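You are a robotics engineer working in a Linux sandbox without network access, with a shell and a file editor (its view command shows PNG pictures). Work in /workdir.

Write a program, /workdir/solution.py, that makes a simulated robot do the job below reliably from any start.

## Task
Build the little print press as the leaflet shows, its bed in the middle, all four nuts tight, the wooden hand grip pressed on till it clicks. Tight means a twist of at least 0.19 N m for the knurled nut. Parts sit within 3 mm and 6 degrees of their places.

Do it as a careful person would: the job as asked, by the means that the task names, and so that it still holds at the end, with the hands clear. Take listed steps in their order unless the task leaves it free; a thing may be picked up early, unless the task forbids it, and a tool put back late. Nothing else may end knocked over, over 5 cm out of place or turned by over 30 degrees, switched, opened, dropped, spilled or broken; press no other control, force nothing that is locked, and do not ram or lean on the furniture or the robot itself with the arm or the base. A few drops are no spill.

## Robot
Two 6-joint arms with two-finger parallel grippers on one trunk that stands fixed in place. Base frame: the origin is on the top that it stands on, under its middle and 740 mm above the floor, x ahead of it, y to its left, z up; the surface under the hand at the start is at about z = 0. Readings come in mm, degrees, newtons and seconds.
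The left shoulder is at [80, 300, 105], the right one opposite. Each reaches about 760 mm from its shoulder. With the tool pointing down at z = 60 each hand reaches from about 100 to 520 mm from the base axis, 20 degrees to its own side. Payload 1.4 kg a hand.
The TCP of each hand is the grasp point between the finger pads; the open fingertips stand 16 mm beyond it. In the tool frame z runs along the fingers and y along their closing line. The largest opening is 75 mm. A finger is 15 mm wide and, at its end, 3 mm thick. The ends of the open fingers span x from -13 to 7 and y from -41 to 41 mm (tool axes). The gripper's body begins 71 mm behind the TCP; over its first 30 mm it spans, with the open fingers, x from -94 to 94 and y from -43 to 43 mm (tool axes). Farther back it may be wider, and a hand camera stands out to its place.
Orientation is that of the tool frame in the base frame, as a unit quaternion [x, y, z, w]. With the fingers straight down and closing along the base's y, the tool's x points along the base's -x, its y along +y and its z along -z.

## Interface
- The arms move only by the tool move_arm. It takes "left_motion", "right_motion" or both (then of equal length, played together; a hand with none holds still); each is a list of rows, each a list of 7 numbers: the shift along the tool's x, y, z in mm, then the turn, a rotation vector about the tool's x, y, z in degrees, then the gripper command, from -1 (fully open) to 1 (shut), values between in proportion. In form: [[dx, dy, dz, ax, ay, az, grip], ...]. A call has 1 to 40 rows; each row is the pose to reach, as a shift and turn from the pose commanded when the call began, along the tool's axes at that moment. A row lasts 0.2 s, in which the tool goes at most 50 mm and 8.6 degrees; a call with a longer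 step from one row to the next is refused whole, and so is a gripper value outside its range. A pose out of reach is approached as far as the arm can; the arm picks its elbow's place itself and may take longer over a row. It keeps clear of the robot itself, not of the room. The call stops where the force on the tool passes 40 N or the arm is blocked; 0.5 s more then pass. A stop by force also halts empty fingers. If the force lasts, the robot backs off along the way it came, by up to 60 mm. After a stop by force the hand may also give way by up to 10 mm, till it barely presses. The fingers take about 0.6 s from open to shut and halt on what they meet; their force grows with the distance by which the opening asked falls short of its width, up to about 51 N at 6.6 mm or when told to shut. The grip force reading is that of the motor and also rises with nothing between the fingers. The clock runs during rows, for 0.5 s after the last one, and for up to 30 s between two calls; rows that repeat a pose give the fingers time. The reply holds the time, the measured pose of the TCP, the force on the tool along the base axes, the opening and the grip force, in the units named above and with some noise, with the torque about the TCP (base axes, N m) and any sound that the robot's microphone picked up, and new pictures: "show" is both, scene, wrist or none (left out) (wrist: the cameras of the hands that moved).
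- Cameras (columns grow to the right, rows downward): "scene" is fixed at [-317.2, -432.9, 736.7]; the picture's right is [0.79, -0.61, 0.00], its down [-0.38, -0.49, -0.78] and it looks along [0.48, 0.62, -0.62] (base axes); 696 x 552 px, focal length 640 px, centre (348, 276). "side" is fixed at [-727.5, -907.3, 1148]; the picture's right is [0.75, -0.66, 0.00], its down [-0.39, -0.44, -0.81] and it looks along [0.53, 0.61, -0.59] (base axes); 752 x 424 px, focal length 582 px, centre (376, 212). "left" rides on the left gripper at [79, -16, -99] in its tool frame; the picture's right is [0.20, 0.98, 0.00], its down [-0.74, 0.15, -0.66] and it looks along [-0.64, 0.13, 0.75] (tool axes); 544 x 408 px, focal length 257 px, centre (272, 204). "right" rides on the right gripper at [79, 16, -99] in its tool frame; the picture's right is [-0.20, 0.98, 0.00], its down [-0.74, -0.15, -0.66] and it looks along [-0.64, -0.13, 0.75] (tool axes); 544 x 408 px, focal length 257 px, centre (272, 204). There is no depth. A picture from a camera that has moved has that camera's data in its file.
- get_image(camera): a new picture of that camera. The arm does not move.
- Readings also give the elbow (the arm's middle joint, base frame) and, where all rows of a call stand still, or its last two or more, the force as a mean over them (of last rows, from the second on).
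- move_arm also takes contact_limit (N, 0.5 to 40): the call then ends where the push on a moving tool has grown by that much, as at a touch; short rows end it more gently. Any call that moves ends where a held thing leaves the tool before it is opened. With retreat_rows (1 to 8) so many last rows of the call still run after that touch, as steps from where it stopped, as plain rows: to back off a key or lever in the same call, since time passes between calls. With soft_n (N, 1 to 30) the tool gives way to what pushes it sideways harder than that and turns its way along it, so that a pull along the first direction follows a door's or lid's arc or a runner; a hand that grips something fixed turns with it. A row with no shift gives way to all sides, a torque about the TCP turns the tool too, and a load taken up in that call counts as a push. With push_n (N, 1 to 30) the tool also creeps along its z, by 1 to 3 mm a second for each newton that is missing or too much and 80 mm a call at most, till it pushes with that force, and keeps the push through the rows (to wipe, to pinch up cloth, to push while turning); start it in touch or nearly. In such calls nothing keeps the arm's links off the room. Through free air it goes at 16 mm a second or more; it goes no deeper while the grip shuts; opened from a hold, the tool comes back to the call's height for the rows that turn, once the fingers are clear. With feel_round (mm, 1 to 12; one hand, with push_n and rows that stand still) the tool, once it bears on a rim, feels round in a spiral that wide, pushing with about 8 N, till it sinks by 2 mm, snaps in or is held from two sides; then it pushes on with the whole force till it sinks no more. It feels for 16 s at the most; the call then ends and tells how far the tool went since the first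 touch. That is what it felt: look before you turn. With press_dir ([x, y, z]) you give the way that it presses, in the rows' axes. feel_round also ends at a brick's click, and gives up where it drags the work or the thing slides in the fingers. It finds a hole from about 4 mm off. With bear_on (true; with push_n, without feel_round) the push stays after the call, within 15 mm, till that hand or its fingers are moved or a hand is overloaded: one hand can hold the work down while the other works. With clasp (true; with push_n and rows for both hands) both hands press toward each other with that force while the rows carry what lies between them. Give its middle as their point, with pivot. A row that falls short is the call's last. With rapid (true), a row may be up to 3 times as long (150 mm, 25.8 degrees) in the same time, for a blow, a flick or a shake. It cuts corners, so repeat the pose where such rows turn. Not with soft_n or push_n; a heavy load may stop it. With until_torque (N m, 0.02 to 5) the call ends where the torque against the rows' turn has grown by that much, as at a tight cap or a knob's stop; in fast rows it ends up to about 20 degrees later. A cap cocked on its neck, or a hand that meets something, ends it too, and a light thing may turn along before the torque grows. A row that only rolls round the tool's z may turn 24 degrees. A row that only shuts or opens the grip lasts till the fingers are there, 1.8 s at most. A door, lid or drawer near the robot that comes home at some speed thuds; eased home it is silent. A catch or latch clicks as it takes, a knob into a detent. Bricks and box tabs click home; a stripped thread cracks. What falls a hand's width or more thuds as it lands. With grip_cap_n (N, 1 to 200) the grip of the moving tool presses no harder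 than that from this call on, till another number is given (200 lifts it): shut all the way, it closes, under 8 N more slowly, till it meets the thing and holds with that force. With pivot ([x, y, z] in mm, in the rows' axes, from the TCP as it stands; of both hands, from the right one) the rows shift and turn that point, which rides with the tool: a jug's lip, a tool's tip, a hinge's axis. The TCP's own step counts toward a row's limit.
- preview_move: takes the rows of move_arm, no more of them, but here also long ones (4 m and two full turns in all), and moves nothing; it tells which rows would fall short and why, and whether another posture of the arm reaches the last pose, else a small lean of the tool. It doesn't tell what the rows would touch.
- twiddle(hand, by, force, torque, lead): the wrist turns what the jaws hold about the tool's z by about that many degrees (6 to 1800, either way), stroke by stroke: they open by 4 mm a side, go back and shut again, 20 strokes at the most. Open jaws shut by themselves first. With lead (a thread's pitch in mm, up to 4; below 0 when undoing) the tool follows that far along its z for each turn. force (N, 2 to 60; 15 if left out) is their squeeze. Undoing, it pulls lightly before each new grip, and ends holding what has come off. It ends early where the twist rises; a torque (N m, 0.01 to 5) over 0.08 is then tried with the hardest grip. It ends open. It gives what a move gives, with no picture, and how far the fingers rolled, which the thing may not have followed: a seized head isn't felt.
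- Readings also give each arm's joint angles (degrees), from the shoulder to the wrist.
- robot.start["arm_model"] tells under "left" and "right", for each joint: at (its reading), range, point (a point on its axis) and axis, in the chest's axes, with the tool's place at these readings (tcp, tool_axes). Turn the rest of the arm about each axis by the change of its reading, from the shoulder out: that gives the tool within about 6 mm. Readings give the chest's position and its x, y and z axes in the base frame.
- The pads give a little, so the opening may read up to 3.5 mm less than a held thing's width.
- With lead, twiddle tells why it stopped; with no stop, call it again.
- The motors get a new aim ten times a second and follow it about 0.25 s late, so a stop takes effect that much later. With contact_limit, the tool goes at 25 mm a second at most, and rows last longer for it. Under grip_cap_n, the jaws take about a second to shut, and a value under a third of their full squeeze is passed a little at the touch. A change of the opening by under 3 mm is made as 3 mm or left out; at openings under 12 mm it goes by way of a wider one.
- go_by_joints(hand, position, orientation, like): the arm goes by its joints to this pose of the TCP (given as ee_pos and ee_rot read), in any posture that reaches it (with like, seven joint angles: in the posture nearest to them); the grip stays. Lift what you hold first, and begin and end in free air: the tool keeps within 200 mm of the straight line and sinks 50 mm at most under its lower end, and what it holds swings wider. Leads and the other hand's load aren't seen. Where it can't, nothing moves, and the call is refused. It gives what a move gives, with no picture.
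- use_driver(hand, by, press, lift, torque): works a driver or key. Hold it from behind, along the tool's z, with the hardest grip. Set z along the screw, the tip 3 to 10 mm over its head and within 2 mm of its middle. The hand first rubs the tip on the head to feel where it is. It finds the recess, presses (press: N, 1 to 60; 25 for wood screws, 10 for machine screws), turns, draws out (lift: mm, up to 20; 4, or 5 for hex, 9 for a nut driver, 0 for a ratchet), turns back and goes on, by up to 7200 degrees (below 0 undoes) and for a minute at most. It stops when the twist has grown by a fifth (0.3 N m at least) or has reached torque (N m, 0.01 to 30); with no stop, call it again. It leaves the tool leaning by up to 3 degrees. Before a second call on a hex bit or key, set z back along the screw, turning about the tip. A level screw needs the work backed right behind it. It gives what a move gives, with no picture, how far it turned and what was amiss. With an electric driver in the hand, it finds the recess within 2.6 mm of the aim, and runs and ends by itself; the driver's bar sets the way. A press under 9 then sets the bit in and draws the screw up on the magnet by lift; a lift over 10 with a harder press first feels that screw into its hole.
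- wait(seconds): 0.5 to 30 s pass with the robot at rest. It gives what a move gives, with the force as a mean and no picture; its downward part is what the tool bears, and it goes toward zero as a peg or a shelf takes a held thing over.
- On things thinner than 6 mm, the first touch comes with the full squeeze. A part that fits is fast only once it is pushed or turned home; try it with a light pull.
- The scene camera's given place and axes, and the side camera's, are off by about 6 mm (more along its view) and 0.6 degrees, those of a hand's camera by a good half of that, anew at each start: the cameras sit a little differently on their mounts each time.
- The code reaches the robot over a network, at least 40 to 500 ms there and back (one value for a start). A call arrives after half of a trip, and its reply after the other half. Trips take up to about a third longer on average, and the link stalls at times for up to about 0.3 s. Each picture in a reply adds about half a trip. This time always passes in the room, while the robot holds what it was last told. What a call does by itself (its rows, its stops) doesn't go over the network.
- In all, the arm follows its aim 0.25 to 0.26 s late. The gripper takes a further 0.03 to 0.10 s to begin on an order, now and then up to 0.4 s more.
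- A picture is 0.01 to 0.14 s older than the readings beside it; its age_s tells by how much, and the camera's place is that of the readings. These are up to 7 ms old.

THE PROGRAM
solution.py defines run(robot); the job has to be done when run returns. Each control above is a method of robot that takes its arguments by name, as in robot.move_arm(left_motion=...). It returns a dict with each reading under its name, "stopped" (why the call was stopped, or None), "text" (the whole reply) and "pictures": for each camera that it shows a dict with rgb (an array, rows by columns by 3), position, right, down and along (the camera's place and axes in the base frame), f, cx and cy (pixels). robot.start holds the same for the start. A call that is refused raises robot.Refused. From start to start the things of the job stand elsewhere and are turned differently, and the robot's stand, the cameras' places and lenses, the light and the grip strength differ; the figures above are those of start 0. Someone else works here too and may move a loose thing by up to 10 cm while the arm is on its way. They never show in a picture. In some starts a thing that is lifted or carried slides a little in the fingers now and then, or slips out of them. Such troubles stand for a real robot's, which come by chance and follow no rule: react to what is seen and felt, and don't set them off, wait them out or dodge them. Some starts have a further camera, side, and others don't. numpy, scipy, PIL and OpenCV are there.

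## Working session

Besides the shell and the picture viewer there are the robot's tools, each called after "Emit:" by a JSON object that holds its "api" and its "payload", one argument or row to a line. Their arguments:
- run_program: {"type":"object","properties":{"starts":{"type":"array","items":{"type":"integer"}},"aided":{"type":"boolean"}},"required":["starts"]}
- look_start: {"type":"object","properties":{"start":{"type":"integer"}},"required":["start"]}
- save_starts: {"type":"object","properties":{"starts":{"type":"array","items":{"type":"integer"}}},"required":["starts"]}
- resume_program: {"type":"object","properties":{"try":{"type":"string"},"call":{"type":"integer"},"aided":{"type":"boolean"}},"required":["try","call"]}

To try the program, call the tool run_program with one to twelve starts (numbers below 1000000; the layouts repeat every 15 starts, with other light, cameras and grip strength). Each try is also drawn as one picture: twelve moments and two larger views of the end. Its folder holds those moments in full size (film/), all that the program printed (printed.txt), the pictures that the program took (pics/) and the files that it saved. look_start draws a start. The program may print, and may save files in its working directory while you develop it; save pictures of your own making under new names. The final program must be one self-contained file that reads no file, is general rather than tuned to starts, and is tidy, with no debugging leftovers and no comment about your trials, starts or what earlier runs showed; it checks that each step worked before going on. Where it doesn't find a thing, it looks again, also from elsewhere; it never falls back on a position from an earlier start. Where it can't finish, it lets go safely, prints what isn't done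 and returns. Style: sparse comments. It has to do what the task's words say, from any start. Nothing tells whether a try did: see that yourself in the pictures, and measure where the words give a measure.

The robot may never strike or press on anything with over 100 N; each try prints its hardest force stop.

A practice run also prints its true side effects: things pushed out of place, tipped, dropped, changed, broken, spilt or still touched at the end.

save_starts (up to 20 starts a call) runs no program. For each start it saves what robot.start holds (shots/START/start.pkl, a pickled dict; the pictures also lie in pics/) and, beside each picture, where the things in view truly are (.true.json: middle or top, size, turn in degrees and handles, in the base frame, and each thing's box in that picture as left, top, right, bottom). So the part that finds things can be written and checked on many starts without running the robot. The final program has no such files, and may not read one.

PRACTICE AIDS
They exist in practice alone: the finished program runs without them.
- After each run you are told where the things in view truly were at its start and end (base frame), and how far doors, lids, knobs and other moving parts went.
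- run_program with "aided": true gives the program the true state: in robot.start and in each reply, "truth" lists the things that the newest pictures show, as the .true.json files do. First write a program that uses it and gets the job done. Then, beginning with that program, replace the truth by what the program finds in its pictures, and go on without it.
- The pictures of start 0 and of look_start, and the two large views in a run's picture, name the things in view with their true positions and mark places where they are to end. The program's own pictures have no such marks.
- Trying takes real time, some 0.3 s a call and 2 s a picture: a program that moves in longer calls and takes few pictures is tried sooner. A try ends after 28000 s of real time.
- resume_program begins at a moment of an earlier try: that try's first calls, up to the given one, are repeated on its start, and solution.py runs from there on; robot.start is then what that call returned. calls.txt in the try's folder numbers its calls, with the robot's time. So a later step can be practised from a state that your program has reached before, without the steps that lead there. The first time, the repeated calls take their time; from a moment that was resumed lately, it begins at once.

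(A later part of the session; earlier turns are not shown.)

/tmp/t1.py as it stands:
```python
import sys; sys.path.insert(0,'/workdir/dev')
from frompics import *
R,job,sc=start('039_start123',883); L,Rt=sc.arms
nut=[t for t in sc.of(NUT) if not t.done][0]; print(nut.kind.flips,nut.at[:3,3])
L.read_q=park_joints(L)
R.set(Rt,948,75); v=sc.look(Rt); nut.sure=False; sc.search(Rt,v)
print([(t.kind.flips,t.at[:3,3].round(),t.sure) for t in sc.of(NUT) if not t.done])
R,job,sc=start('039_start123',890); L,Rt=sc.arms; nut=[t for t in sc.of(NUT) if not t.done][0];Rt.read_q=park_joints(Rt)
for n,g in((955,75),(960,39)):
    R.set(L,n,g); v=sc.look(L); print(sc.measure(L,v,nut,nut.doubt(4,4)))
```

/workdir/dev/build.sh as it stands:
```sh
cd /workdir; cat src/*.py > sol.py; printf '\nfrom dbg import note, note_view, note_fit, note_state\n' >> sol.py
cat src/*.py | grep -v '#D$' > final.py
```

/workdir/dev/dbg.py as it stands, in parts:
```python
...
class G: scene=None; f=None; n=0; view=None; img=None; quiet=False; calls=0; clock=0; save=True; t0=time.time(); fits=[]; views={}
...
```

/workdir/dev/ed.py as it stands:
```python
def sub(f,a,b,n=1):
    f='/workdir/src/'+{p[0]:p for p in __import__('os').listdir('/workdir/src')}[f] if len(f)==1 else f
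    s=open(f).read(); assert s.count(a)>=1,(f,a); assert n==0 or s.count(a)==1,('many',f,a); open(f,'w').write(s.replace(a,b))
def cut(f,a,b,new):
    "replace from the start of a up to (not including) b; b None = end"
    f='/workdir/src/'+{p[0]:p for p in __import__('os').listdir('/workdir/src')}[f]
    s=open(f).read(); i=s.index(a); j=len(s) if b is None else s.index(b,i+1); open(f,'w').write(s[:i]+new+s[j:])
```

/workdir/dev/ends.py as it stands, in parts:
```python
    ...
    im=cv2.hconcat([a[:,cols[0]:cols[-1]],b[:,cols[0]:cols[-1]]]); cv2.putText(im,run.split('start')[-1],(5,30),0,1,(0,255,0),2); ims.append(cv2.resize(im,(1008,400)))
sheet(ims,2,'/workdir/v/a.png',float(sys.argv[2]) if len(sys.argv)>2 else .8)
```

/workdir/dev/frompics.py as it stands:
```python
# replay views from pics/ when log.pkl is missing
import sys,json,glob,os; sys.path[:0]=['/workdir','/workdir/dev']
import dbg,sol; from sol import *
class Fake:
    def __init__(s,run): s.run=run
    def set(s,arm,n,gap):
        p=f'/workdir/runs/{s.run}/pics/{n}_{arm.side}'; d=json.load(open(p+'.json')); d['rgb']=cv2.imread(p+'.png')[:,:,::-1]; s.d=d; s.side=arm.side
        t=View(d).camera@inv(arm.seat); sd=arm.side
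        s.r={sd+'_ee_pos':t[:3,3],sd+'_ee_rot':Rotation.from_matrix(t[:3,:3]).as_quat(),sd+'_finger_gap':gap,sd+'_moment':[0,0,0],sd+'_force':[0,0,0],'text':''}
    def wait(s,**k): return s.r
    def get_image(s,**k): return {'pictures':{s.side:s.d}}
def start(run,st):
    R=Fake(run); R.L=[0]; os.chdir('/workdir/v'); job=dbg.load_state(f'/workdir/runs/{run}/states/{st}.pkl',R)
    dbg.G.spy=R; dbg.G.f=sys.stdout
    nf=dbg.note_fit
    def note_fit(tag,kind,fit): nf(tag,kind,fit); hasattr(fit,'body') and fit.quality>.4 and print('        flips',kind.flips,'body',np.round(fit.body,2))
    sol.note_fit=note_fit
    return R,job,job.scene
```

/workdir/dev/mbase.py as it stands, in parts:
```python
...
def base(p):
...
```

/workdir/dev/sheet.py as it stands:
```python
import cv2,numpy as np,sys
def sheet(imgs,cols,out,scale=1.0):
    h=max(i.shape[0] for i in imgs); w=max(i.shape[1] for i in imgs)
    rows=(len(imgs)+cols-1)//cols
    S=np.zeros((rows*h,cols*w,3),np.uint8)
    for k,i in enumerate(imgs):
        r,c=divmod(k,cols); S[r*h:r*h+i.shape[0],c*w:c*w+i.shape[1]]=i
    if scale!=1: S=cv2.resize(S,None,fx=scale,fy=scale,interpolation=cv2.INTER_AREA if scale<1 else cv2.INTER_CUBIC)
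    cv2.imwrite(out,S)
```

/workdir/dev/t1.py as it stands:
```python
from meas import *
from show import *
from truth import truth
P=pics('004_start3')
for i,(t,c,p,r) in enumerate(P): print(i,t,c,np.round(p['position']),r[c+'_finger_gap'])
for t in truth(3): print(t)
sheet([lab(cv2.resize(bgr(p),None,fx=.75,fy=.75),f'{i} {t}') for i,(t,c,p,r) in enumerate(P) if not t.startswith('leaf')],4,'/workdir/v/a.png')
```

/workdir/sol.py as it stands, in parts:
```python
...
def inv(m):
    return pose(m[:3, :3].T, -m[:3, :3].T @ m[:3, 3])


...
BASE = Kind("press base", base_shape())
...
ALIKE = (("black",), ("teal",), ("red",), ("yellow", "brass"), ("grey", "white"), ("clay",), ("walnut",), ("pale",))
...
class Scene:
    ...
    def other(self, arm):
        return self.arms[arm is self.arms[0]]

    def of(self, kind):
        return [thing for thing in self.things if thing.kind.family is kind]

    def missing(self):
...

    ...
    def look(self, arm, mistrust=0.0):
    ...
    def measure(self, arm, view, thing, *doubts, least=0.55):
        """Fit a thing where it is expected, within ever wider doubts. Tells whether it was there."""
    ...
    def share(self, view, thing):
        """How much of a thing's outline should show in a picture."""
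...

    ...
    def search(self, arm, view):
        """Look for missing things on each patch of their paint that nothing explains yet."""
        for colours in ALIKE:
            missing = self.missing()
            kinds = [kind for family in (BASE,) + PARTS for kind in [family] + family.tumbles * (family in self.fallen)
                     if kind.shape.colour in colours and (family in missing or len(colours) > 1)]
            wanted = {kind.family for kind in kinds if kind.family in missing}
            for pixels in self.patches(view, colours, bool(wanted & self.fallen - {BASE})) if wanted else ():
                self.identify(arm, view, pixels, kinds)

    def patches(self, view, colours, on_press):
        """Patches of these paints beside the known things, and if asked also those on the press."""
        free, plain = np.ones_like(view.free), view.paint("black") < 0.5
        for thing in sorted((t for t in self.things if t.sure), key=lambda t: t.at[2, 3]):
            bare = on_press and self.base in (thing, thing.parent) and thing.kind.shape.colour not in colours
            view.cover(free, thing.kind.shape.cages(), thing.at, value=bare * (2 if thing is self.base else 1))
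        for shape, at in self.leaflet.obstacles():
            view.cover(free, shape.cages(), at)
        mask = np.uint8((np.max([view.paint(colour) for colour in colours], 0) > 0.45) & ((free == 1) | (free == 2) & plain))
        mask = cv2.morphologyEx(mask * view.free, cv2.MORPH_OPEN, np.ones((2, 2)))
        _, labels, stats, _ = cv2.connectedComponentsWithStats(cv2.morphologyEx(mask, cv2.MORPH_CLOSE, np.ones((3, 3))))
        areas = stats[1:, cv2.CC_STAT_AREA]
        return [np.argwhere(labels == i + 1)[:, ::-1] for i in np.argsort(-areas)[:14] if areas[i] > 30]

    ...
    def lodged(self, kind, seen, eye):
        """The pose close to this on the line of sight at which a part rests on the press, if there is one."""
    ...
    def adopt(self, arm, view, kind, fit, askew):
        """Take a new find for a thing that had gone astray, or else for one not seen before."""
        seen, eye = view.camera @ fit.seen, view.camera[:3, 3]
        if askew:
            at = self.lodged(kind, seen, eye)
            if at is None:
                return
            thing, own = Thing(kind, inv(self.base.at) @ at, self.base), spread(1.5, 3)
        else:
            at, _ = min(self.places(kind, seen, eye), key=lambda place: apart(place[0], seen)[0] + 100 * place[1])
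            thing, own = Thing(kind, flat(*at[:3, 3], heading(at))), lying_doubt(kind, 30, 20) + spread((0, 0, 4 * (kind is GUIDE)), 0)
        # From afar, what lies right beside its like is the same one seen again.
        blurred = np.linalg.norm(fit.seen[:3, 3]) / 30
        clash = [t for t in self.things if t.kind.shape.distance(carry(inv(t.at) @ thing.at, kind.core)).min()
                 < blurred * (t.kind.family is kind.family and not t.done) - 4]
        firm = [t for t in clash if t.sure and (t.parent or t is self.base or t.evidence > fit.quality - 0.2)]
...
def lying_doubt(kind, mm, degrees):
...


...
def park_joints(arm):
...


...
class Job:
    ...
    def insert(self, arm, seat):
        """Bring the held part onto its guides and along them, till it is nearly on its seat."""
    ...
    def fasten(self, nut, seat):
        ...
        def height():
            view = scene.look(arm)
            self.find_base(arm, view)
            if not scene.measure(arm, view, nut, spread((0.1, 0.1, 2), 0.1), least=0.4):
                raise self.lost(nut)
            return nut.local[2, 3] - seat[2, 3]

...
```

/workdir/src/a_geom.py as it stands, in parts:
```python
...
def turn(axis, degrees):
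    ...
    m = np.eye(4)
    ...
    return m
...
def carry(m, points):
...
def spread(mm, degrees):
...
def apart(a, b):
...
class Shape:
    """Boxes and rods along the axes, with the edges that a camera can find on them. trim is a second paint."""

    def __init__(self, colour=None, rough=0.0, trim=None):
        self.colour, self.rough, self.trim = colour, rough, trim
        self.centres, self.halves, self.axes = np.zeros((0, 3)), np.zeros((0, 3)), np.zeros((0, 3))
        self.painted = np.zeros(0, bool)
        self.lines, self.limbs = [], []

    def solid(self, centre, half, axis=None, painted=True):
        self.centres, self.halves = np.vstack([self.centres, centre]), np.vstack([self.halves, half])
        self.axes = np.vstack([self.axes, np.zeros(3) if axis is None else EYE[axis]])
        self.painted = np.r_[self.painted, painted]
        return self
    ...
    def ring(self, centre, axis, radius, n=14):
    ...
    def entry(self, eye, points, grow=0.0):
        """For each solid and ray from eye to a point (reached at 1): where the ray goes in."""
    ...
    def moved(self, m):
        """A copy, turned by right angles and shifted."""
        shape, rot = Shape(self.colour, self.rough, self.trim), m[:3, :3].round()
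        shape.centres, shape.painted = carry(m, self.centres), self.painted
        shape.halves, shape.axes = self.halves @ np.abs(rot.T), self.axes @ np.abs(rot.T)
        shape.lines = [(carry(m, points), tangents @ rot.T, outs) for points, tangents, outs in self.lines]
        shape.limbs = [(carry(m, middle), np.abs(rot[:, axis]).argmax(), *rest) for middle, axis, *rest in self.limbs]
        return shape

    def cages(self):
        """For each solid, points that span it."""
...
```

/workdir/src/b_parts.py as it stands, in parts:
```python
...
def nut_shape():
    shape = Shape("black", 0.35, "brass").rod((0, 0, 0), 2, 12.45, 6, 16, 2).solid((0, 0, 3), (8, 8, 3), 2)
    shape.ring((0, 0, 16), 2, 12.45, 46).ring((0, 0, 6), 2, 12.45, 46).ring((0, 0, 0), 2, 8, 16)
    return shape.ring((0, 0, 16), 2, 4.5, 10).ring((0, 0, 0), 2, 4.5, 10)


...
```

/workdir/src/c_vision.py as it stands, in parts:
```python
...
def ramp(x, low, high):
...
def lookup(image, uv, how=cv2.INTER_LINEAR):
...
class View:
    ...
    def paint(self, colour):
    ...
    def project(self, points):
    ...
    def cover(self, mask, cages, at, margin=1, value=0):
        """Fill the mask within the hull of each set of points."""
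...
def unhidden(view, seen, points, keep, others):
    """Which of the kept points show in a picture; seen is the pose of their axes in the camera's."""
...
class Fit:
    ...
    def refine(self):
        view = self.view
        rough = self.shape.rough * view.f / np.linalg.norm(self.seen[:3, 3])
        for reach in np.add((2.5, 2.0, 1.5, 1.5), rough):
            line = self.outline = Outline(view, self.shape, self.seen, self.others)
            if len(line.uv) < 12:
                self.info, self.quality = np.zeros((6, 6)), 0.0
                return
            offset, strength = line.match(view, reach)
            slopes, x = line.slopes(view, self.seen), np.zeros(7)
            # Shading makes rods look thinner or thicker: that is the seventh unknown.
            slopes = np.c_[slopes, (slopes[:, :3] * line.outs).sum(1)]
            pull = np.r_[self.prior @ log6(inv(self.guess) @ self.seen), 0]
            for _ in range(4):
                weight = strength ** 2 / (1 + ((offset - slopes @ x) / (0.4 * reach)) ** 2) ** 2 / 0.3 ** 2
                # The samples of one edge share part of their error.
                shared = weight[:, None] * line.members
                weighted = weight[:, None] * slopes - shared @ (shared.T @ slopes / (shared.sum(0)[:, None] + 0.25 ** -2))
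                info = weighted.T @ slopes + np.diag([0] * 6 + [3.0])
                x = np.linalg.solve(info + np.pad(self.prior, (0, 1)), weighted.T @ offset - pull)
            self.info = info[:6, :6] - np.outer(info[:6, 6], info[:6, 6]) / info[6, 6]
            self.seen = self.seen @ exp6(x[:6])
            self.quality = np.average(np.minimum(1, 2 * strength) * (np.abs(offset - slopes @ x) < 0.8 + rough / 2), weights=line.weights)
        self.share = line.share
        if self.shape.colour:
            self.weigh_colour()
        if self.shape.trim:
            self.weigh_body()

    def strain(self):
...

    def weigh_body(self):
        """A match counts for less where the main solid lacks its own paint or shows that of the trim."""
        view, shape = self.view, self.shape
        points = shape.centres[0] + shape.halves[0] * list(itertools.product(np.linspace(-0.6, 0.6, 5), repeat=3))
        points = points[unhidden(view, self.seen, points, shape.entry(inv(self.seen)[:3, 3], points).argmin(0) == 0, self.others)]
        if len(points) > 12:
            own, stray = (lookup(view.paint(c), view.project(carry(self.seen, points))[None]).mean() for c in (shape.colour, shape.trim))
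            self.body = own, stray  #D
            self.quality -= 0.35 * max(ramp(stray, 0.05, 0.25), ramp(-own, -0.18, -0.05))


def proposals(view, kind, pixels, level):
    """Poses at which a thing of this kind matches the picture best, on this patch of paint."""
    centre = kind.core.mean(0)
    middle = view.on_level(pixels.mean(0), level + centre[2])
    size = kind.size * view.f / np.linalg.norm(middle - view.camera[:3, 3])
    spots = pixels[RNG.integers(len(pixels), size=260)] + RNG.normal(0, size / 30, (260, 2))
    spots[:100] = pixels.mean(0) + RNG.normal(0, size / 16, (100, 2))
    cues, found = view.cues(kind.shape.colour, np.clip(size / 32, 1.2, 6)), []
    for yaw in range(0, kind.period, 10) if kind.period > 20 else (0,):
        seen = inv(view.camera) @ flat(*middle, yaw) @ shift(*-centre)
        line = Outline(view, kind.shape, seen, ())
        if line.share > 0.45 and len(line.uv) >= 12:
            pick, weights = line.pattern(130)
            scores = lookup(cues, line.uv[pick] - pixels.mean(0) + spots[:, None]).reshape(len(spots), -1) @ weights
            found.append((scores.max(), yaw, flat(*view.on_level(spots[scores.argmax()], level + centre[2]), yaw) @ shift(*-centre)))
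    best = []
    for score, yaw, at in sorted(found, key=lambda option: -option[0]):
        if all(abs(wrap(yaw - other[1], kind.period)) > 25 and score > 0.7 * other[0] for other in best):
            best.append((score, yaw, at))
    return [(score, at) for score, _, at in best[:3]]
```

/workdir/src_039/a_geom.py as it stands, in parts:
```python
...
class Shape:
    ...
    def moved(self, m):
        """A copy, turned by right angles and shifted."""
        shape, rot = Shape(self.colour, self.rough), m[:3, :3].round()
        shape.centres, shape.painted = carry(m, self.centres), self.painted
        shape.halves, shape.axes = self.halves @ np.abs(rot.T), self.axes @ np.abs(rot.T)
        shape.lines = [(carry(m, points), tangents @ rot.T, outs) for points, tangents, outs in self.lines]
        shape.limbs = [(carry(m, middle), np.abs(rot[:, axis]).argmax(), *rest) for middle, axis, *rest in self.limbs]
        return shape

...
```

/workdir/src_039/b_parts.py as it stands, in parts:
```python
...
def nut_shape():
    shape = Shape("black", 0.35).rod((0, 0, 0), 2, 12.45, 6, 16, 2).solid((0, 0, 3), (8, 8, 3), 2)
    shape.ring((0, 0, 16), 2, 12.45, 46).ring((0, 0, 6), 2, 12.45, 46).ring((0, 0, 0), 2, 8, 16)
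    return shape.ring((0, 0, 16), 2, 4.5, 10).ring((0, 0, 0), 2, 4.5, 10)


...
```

```bash
cd /workdir; cat > /tmp/e3.py <<'EOF'
import sys; sys.path.insert(0,'/workdir/dev')
from ed import *
sub('a','''    """Boxes and rods along the axes, with the edges that a camera can find on them. trim is a second paint."""

    def __init__(self, colour=None, rough=0.0, trim=None):
        self.colour, self.rough, self.trim = colour, rough, trim
''','''    """Boxes and rods along the axes, with the edges that a camera can find on them, and twins: points that look alike."""

    def __init__(self, colour=None, rough=0.0):
        self.colour, self.rough, self.twins = colour, rough, np.zeros((0, 3))
''')
sub('a','Shape(self.colour, self.rough, self.trim), m','Shape(self.colour, self.rough), m')
sub('a','shape.centres, shape.painted = carry(m, self.centres), self.painted','shape.centres, shape.twins, shape.painted = carry(m, self.centres), carry(m, self.twins), self.painted')
sub('b','Shape("black", 0.35, "brass").rod','Shape("black", 0.35).rod')
sub('b','''    return shape.ring((0, 0, 16), 2, 4.5, 10)''','''    shape.twins = np.array([carry(turn(2, angle), (radius, 0, 16)) for angle in range(0, 360, 20) for radius in (6.8, 10.2)])
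    return shape.ring((0, 0, 16), 2, 4.5, 10)''')
sub('c','''        if self.shape.trim:
            self.weigh_body()
''','''        if len(self.shape.twins):
            self.weigh_twins()
''')
cut('c','    def weigh_body(self):','\n\ndef proposals','''    def weigh_twins(self):
        """A match counts for less where a plain face looks patterned, as that of a nut does whose collar is up."""
        view, points = self.view, self.shape.twins
        facing = self.shape.entry(inv(self.seen)[:3, 3], points, -0.3).min(0) >= 1
        both = unhidden(view, self.seen, points, facing, self.others).reshape(-1, 2).all(1)
        if both.sum() > 6:
            tints = lookup(view.tint, view.project(carry(self.seen, points)).reshape(-1, 2, 2)[both])
            self.quality -= 0.35 * ramp(np.percentile(np.linalg.norm(tints[:, 0] - tints[:, 1], axis=1), 30), 0.22, 0.4)
''')
sub('h','spread((0.1, 0.1, 2), 0.1), least=0.4)','spread((0.1, 0.1, 2), 0.1))')
sub('f','''        """Look for missing things on each patch of their paint that nothing explains yet."""
        for colours in ALIKE:
''','''        """Look for missing things on each patch of their paint that nothing explains yet."""
        if arm and self.fallen.intersection(self.missing()) and self.base and self.base.sure and self.share(view, self.base) > 0.08:
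            self.measure(arm, view, self.base, lying_doubt(BASE, 0.3, 0.15), least=0.7)
        for colours in ALIKE:
''')
sub('f','''            view.cover(free, thing.kind.shape.cages(), thing.at, value=bare * (2 if thing is self.base else 1))''',
'''            view.cover(free, thing.kind.shape.cages(), thing.at, 3 if on_press and not bare else 1, bare * (2 if thing is self.base else 1))''')
sub('f','''            at = self.lodged(kind, seen, eye)
            if at is None:
                return
''','''            at = self.lodged(kind, seen, eye)
            if at is None or any(t.done and apart(t.at, seen)[0] < 12 for t in self.of(kind.family)):
                return
''')
EOF
python /tmp/e3.py; sh dev/build.sh; python /tmp/t1.py | cut -c1-130 | grep -v "q 0.[0-4]. c\|q -0\|learn"; grep -E "\] (BED|slide)|GRIP bed" runs/039*/out.txt | awk -F'[][]' '$2>900' | cut -c10-110
```

```text
2 [244.83  84.42  -0.  ]
[883 0] view 1 right tcp [206.51  84.43  83.3 ] gap 75 q [ 87.  26.   1.  59. -29. -95.]
[883 0]    measure press base q 0.89 c 0.97 s 0.29 [329.2  36.5   2.7] yaw -3.8 far 237
[883 0]    anew nut q 0.62 c 0.89 s 1.00 [245.3  83.1   2.4] yaw -0.0 far 210
[883 0]    anew nut q 0.92 c 0.82 s 1.00 [245.3  83.4  -0.6] yaw 0.0 far 213
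[883 0]    anew* nut q 0.57 c 0.89 s 1.00 [245.4  83.2   6. ] yaw -0.0 far 207
[883 0]    anew* nut q 0.91 c 0.86 s 1.00 [245.3  83.2   4. ] yaw -0.0 far 209
[883 0]    anew* nut q 0.56 c 0.88 s 1.00 [245.3  83.2   7.6] yaw -0.0 far 205
[883 0]    anew* nut q 0.82 c 0.88 s 1.00 [245.3  83.    8. ] yaw 0.0 far 205
[883 0]    anew* nut q 0.82 c 0.89 s 1.00 [245.2  83.    9.1] yaw -0.0 far 204
[883 0] found nut [245.33  83.51  -0.  ] 0.01 tumbled 
[883 0]    anew* nut q 0.70 c 0.81 s 0.87 [263.5  47.7  31.5] yaw 176.1 far 184
[883 0]    anew* nut q 0.74 c 0.72 s 0.72 [263.8  49.   44.4] yaw 175.8 far 172
[883 0]    anew* nut q 0.66 c 0.70 s 1.00 [263.2  50.9  49.5] yaw 175.9 far 166
[883 0]    anew* nut q 0.57 c 0.51 s 0.78 [256.7  52.   53.8] yaw -4.0 far 161
[883 0]    anew* nut q 0.64 c 0.67 s 1.00 [263.6  52.2  47.9] yaw 176.0 far 168
[883 0]    anew* nut q 0.68 c 0.75 s 1.00 [257.8  55.   70. ] yaw 176.1 far 145
[883 0]    anew nut q 0.51 c 0.54 s 0.68 [262.4  12.2  22.2] yaw 169.9 far 200
[883 0]    anew* nut q 0.75 c 0.81 s 0.80 [262.5  12.3  22.4] yaw 176.0 far 200
[883 0]    anew* nut q 0.74 c 0.77 s 0.75 [261.6  18.3  45.6] yaw 176.0 far 176
[883 0]    anew* nut q 0.73 c 0.78 s 0.76 [261.5  18.3  46.7] yaw 176.0 far 175
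[883 0]    anew* nut q 0.60 c 0.59 s 0.56 [264.1  10.5  11.8] yaw -4.3 far 211
[883 0]    anew* nut q 0.50 c 0.44 s 0.71 [262.7  11.6  20.5] yaw -4.1 far 202
[883 0]    anew* nut q 0.55 c 0.37 s 0.21 [267.3  24.9  27.7] yaw -94.5 far 192
[(2, array([245.,  84.,  -0.]), True)]
[890 0] view 2 left tcp [192.78  86.93  77.05] gap 75 q [-74. -12.  39.  52.  39. -71.]
[890 0]    measure nut q 0.63 c 0.33 s 1.00 [242.8  82.   -3.8] yaw -0.0 far 199
True
[890 0] view 3 left tcp [222.48  82.49  41.84] gap 39 q [-68.  -8.  45.  36.  38. -64.]
False
start122/out.txt:[989 1633] BED [-2.97 -2.46]
start122/out.txt:[999 1649] GRIP bed gap 54.80 off [-0.55  0.27 -0.41]
start122/out.txt:[999 1649] slide 2.72 [-1.5  2.5  0. ]
```

```bash
cd /workdir; for f in runs/03[6-9]*/out.txt; do grep -B14 -E "found .*\[ ?-?[0-9.]+ +-?[0-9.]+ +-?[0-9.]+ *\]$" $f | awk -v f=$f '/anew\*/{if($0~/q 0\.[6-9]|q 1/)a=a"\n   "$0} /found .*\]$/{print f,$0; n=split(a,L,"\n"); print L[n]; a=""}' | cut -c1-140; done | head -50; grep -E "\] (BED|slide)" runs/039*/out.txt | cut -c10-110
```

```text
runs/036_start91/out.txt [455 736] found steel roller [195.29 -66.78  37.61] 96.23  [ 0.3  -0.02  0.95]
   [455 736]    anew* steel roller q 0.66 c 0.55 s 0.71 [196.7 -84.   31.7] yaw 91.9 far 385
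runs/037_start99/out.txt [893 1198] found nut [229.02   5.69  34.04] -127.27 tumbled [-0.07 -0.08  0.99]
   [893 1198]    anew* nut q 0.77 c 0.81 s 0.84 [228.    6.4  34.7] yaw -127.5 far 193
runs/037_start99/out.txt [1056 1408] found nut [283.08 -19.37  93.68] 0.00  [ 0.   -0.01  1.  ]
   [1056 1408]    anew* nut q 0.68 c 0.71 s 0.73 [281.3 -48.4  71.1] yaw 85.7 far 151
runs/039_start123/out.txt [890 1344] found nut [262.51  15.42  25.22] 175.91 tumbled [-0.16  0.05  0.99]
   [890 1344]    anew* nut q 0.64 c 0.38 s 1.00 [253.3  29.1  86.2] yaw -3.4 far 136
runs/039_start123/out.txt [988 1514] found nut [293.32  80.55  47.5 ] -4.94 tumbled [-0.18  0.03  0.98]
   [988 1514]    anew* nut q 0.65 c 0.15 s 0.82 [287.4  77.6  32.8] yaw -0.1 far 243
runs/039_start123/out.txt [988 1514] found nut [368.88  61.66  34.41] 175.60 tumbled [-0.15  0.08  0.98]
   [988 1514]    anew* nut q 0.68 c 0.41 s 0.47 [366.6  95.4  33.5] yaw -5.4 far 226
runs/039_start123/out.txt [988 1514] found nut [334.53  54.53  60.5 ] -0.23  [0.07 0.1  0.99]
   [988 1514]    anew* nut q 0.69 c 0.39 s 0.81 [334.3  51.4  57.5] yaw -0.2 far 235
runs/039_start123/out.txt [988 1514] found nut [364.64  48.51  69.11] -161.00 tumbled [-0.   -0.04  1.  ]
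   [988 1514]    anew* nut q 0.66 c 0.38 s 0.86 [365.1  43.6  64.9] yaw -161.0 far 237
runs/039_start123/out.txt [988 1514] found nut [276.6   15.23 105.46] 0.02  [ 0.01 -0.04  1.  ]
   [988 1514]    anew* nut q 0.96 c 0.86 s 0.66 [273.9   7.1 101. ] yaw 0.0 far 256
runs/039_start123/out.txt [992 1526] found nut [261.27  53.36  58.1 ] 175.71 tumbled [-0.11  0.15  0.98]
   [992 1526]    anew* nut q 0.68 c 0.62 s 0.52 [262.6  34.2  29.1] yaw -4.2 far 248
runs/039_start125/out.txt [205 323] found short bearing block [194.25  83.38  16.94] -44.08 tumbled [-0.16 -0.21  0.97]
   [205 323]    anew* short bearing block q 0.76 c 0.88 s 0.92 [187.2  78.9   4.9] yaw 136.1 far 287
start120/out.txt:[1311 2071] BED [-0.34  0.8 ]
start121/out.txt:[1134 2072] BED [-4.24 -3.6 ]
start121/out.txt:[1145 2095] slide 3.92 [-0.5 -1.3 -0.3]
start121/out.txt:[1146 2097] slide 1.10 [ 0.6 -0.1  0.7]
start121/out.txt:[1147 2098] slide 0.35 [0.9 0.3 0.6]
start121/out.txt:[1147 2098] slide 0.35 [0.9 0.3 0.6]
start121/out.txt:[1147 2098] slide 0.35 [0.9 0.3 0.6]
start121/out.txt:[1158 2123] BED [-0.87  0.45]
start122/out.txt:[989 1633] BED [-2.97 -2.46]
start122/out.txt:[999 1649] slide 2.72 [-1.5  2.5  0. ]
start122/out.txt:[1000 1650] slide 1.51 [ 1.  -1.2  3.6]
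start122/out.txt:[1001 1651] slide 0.65 [ 1.2 -2.5  4.3]
start122/out.txt:[1002 1652] slide 0.65 [ 1.2 -0.4  2.3]
start122/out.txt:[1003 1653] slide 0.68 [-1.2  1.2 -0.2]
start122/out.txt:[1018 1715] BED [-2.08 -1.86]
start122/out.txt:[1027 1733] slide 1.97 [-0.3  0.7  1.5]
start122/out.txt:[1028 1734] slide 0.72 [ 1.4 -0.9  5.1]
start122/out.txt:[1029 1735] slide 0.38 [ 0.8 -1.3  4.4]
start122/out.txt:[1029 1735] slide 0.38 [ 0.8 -1.3  4.4]
start122/out.txt:[1029 1735] slide 0.38 [ 0.8 -1.3  4.4]
start122/out.txt:[1043 1763] BED [-2.26 -1.84]
start124/out.txt:[1110 2087] BED [-2.37 -2.45]
start124/out.txt:[1119 2109] slide 2.41 [ 1.2 -2.   4.1]
start124/out.txt:[1120 2110] slide 1.88 [ 1.3 -1.8  2.7]
start124/out.txt:[1121 2112] slide 1.45 [-0.9  0.  -0.6]
start124/out.txt:[1122 2113] slide 0.94 [ 0.7 -1.4  2. ]
start124/out.txt:[1123 2114] slide 0.24 [ 1.8 -1.1  1.8]
start124/out.txt:[1134 2142] BED [-2.   -2.77]
start124/out.txt:[1145 2167] slide 2.39 [ 1.  -0.4 -0.1]
start124/out.txt:[1146 2169] slide 1.35 [ 1.3 -0.9  1.9]
start124/out.txt:[1147 2170] slide 1.14 [ 1.6 -1.   0.9]
start124/out.txt:[1148 2171] slide -0.38 [ 2.5 -1.4 -0.1]
start124/out.txt:[1148 2171] slide -0.38 [ 2.5 -1.4 -0.1]
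start124/out.txt:[1158 2194] BED [-1.75 -0.79]
start125/out.txt:[1246 2241] BED [-2.69 -1.41]
start125/out.txt:[1256 2260] slide 2.05 [ 0.2 -0.4  1.2]
start125/out.txt:[1257 2261] slide 1.04 [ 1.  -0.8  0.7]
start125/out.txt:[1258 2262] slide 0.84 [ 1.6 -0.7  1.5]
start125/out.txt:[1259 2263] slide 0.33 [ 0.9 -1.   0.6]
start125/out.txt:[1259 2263] slide 0.33 [ 0.9 -1.   0.6]
start125/out.txt:[1269 2286] BED [-2.26 -0.93]
start126/out.txt:[1182 2099] BED [-2.66 -2.65]
start126/out.txt:[1193 2122] slide 2.65 [-0.5  1.   0.2]
start126/out.txt:[1194 2124] slide 1.49 [ 1.6 -1.8  3.2]
start126/out.txt:[1195 2125] slide 0.67 [ 1.2 -1.4  3. ]
start126/out.txt:[1196 2126] slide 0.48 [ 1.4 -1.4  4.4]
start126/out.txt:[1197 2128] slide -0.01 [ 1.6 -0.3  3.3]
start126/out.txt:[1208 2154] BED [-2.37 -2.26]
start126/out.txt:[1219 2177] slide 2.32 [-0.8  0.7  0. ]
start126/out.txt:[1220 2179] slide 1.22 [ 0.2 -1.3  0.7]
start126/out.txt:[1221 2180] slide 0.02 [-0.5 -2.1  0. ]
start126/out.txt:[1221 2180] slide 0.02 [-0.5 -2.1  0. ]
start126/out.txt:[1221 2180] slide 0.02 [-0.5 -2.1  0. ]
start126/out.txt:[1232 2206] BED [-0.75 -0.44]
start127/out.txt:[1065 1622] BED [-0.92  0.23]
start128/out.txt:[1052 1745] BED [-2.37 -1.49]
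start128/out.txt:[1063 1769] slide 1.93 [ 0.  -1.2  2.7]
start128/out.txt:[1064 1770] slide 1.26 [ 1.  -1.1  4.7]
start128/out.txt:[1065 1771] slide 0.66 [0.  0.5 1.8]
start128/out.txt:[1066 1773] slide 0.76 [0.7 0.7 2.1]
start128/out.txt:[1067 1774] slide 0.18 [0.5 0.  1.3]
start128/out.txt:[1079 1798] BED [-2.35 -1.34]
start128/out.txt:[1090 1822] slide 1.85 [-1.   2.2 -0.6]
start128/out.txt:[1091 1823] slide 0.96 [ 0.7 -1.   6.5]
start128/out.txt:[1092 1824] slide 0.75 [ 1.6 -2.3  4.1]
start128/out.txt:[1093 1826] slide 0.64 [ 1.2 -1.3  4.9]
start128/out.txt:[1094 1827] slide 0.65 [ 1.2 -1.6  4.4]
start128/out.txt:[1107 1852] BED [-1.95 -1.15]
start132/out.txt:[1117 1763] BED [0.   1.34]
start133/out.txt:[1404 2803] BED [-0.56 -0.66]
start134/out.txt:[1062 2005] BED [-3.12 -2.58]
start134/out.txt:[1071 2025] slide 2.85 [0.6 0.  2.7]
start134/out.txt:[1072 2026] slide 1.78 [0.6 1.7 4.2]
start134/out.txt:[1073 2028] slide 1.07 [0.8 1.1 3.9]
start134/out.txt:[1074 2029] slide -0.61 [0.7 1.7 2.9]
start134/out.txt:[1075 2030] slide -0.22 [ 0.5 -0.3  1.8]
start134/out.txt:[1085 2050] BED [-2.91 -2.63]
start134/out.txt:[1095 2072] slide 2.77 [-0.4 -0.4  3.3]
start134/out.txt:[1096 2073] slide 1.60 [1.8 1.5 3.7]
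start134/out.txt:[1097 2074] slide -0.27 [1.3 0.5 4. ]
start134/out.txt:[1097 2074] slide -0.27 [1.3 0.5 4. ]
start134/out.txt:[1097 2074] slide -0.27 [1.3 0.5 4. ]
start134/out.txt:[1107 2094] BED [-3.16 -2.88]
start134/out.txt:[1116 2114] slide 3.02 [0.3 0.1 1. ]
start134/out.txt:[1117 2116] slide 0.93 [2.4 1.3 3.2]
start134/out.txt:[1118 2117] slide 0.30 [1.2 0.8 1.8]
start134/out.txt:[1118 2117] slide 0.30 [1.2 0.8 1.8]
start134/out.txt:[1118 2117] slide 0.30 [1.2 0.8 1.8]
start134/out.txt:[1128 2137] BED [-2.82 -2.42]
start134/out.txt:[1138 2158] slide 2.62 [-0.9  0.2  2. ]
start134/out.txt:[1139 2159] slide 0.72 [0.7 0.7 5.3]
start134/out.txt:[1140 2161] slide 0.90 [1.2 0.4 1.6]
start134/out.txt:[1141 2162] slide 0.31 [1.  0.5 3.8]
start134/out.txt:[1141 2162] slide 0.31 [1.  0.5 3.8]
start134/out.txt:[1151 2182] BED [-1.92 -1.52]
```

```bash
cd /workdir; cat > /tmp/t4.py <<'EOF'
import sys; sys.path.insert(0,'/workdir/dev')
from frompics import *
from sheet import sheet
ims=[]
for st,n,k in((883,948,1),(982,1048,0),(982,1052,0)):
    R,job,sc=start('039_start123',st); dbg.G.quiet=True; A=sc.arms[k]; sc.other(A).read_q=park_joints(sc.other(A))
    nut=[t for t in sc.of(NUT) if not t.done][0]
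    R.set(A,n,75); v=sc.look(A); nut.sure=False
    print(sc.share(v,sc.base), sc.measure(A,v,sc.base,lying_doubt(BASE,.3,.15),least=.7))
    im=(255*(v.rgb[:,:,::-1]/255.)**.7).astype('u1')
    for p in sc.patches(v,('black',),True): im[p[:,1],p[:,0]]=(255,0,255)
    ims.append(im[::-1,::-1].copy())
    dbg.G.quiet=False; sc.search(A,v); print([(t.kind.flips,t.at[:3,3].round(),t.sure) for t in sc.of(NUT) if not t.done])
sheet(ims,3,'/workdir/v/a.png',1.1)
EOF
python /tmp/t4.py | grep -v "q 0.[0-6]. c\|q -0\|learn" | cut -c1-120
```

```text
0.2791461412151067 True
[883 0]    measure press base q 0.87 c 0.98 s 0.28 [328.6  32.6  -0.2] yaw -3.9 far 237
[883 0]    anew nut q 0.92 c 0.82 s 1.00 [245.2  83.4  -0.6] yaw 0.0 far 213
[883 0]    anew* nut q 0.93 c 0.81 s 1.00 [244.9  83.   -0.8] yaw -0.1 far 213
[883 0]    anew* nut q 0.94 c 0.82 s 1.00 [244.8  83.2   0.8] yaw -0.0 far 212
[883 0]    anew* nut q 0.82 c 0.89 s 1.00 [245.1  83.    9.1] yaw -0.0 far 204
[883 0] found nut [245.3   83.51  -0.  ] 0.01 tumbled 
[883 0]    anew* nut q 0.79 c 0.74 s 0.78 [262.4  13.6  23.7] yaw 175.9 far 198
[883 0]    anew* nut q 0.73 c 0.78 s 0.76 [261.6  18.1  45.9] yaw 176.0 far 176
[883 0]    anew* nut q 0.72 c 0.76 s 0.76 [261.3  18.8  48. ] yaw 176.0 far 174
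[(2, array([245.,  84.,  -0.]), True)]
0.2956989247311828 True
[982 0]    measure press base q 0.91 c 0.52 s 0.32 [328.3  31.7   0.8] yaw -4.0 far 292
[982 0]    anew* nut q 0.87 c 0.55 s 0.49 [333.7  51.6  42.9] yaw 0.4 far 247
[982 0]    anew* nut q 0.73 c 0.36 s 0.78 [334.8  50.   48.5] yaw 86.4 far 245
[982 0] found nut [335.1   55.02  53.17] 86.34 tumbled [0.15 0.01 0.99]
[982 0]    anew* nut q 0.82 c 0.68 s 0.75 [298.1  80.9  41.4] yaw 175.5 far 234
[982 0]    anew* nut q 0.72 c 0.59 s 0.70 [294.4  86.3  44.2] yaw -3.9 far 229
[982 0]    anew* nut q 0.70 c 0.40 s 0.82 [299.4  76.2  41.9] yaw 176.7 far 236
[982 0]    anew* nut q 0.77 c 0.59 s 0.76 [294.9  88.   45.9] yaw -4.0 far 226
[982 0]    anew* nut q 0.74 c 0.38 s 0.83 [300.   79.7  44.2] yaw 176.3 far 232
[982 0]    anew* nut q 0.75 c 0.65 s 0.85 [295.5  91.6  47.8] yaw -4.2 far 223
[982 0] found nut [294.88  88.01  45.87] -3.95 tumbled [-0.18  0.08  0.98]
[982 0]    anew* nut q 0.72 c 0.58 s 0.57 [370.2  65.   26.8] yaw 176.7 far 251
[982 0]    anew* nut q 0.77 c 0.68 s 0.86 [368.1  87.7  51.7] yaw 175.5 far 218
[982 0]    anew* nut q 0.76 c 0.74 s 1.00 [367.8 100.6  62.3] yaw 176.3 far 201
[982 0] found nut [368.67  93.88  54.27] 176.11 tumbled [-0.14  0.    0.99]
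[(1, array([369.,  94.,  54.]), True)]
0.1664050235478807 True
[982 0]    measure press base q 0.96 c 0.92 s 0.17 [327.8  32.6  -1.4] yaw -3.9 far 287
[982 0]    anew* nut q 0.74 c 0.75 s 0.59 [328.4  54.5  44. ] yaw -99.6 far 240
[982 0]    anew* nut q 0.88 c 0.76 s 0.78 [263.2  57.   59.6] yaw 175.7 far 210
[982 0]    anew* nut q 0.84 c 0.90 s 0.75 [265.5  45.   35.4] yaw 175.9 far 237
[982 0] found nut [264.71  49.    42.98] 175.92 tumbled [-0.12  0.07  0.99]
[982 0]    anew* nut q 0.86 c 0.48 s 0.72 [394.   15.2  85.7] yaw 0.0 far 260
[982 0]    anew* nut q 0.78 c 0.46 s 0.86 [383.8  23.5  87.9] yaw 0.0 far 248
[982 0]    anew* nut q 0.82 c 0.38 s 0.85 [382.3  26.   87. ] yaw 135.0 far 247
[982 0]    anew* nut q 0.78 c 0.32 s 0.90 [376.8  30.1  91.6] yaw -38.7 far 239
[982 0]    anew* nut q 0.79 c 0.37 s 0.76 [384.5  22.4  86.7] yaw 103.1 far 250
[982 0]    anew* nut q 0.83 c 0.37 s 0.88 [379.4  28.1  89.2] yaw 132.8 far 243
[982 0]    anew* nut q 0.77 c 0.34 s 0.94 [370.9  37.2  96.9] yaw -50.7 far 228
[982 0] found nut [396.83  12.65  82.78] 0.04 tumbled [ 0.06 -0.02  1.  ]
[(2, array([397.,  13.,  83.]), True)]
```

View /workdir/v/a.png

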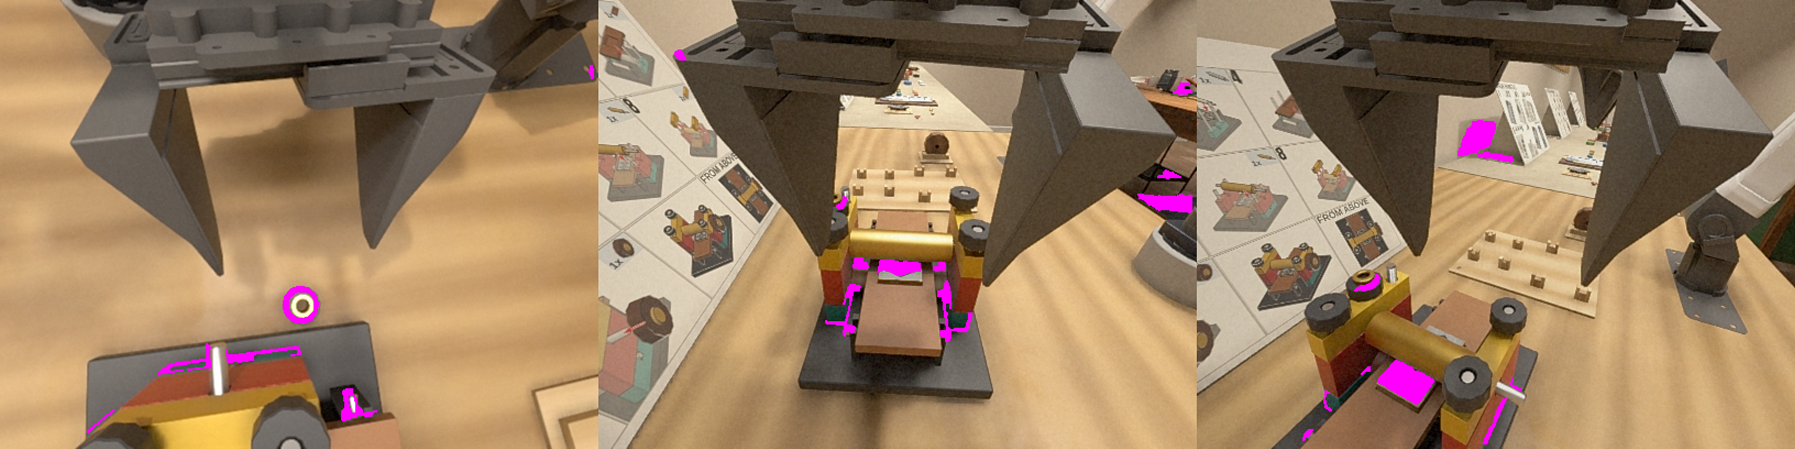

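```bash
cd /workdir && wc -l src/*.py && cat dev/build.sh && cat solution.py | head -40 && df -h . | tail -1
```

```text
   222 src/a_geom.py
   190 src/b_parts.py
   287 src/c_vision.py
   231 src/d_body.py
   158 src/e_arm.py
   418 src/f_scene.py
   283 src/g_plan.py
   592 src/h_job.py
  2381 total
cd /workdir; cat src/*.py > sol.py; printf '\nfrom dbg import note, note_view, note_fit, note_state\n' >> sol.py
cat src/*.py | grep -v '#D$' > final.py
import sys; sys.path[:0]=['/workdir','/workdir/dev']
import traceback, dbg, seed, exp
from sol import *
def run(robot):
    p,*kinds=open('/workdir/dev/drops.txt').read().strip().split(',')
    spy=dbg.Dropper(robot,float(p),kinds) if float(p) else dbg.Spy(robot)
    try:
        if robot.start['clock']>1: exp.resumed(dbg.load_state(open('/workdir/dev/resume.txt').read().strip(),spy))
        else: exp.fresh(spy)
    except Exception:
        dbg.note(traceback.format_exc()); print(traceback.format_exc()[-100:])
    finally: spy.save()
/dev/vda        252G   28G   54G  34% /
```

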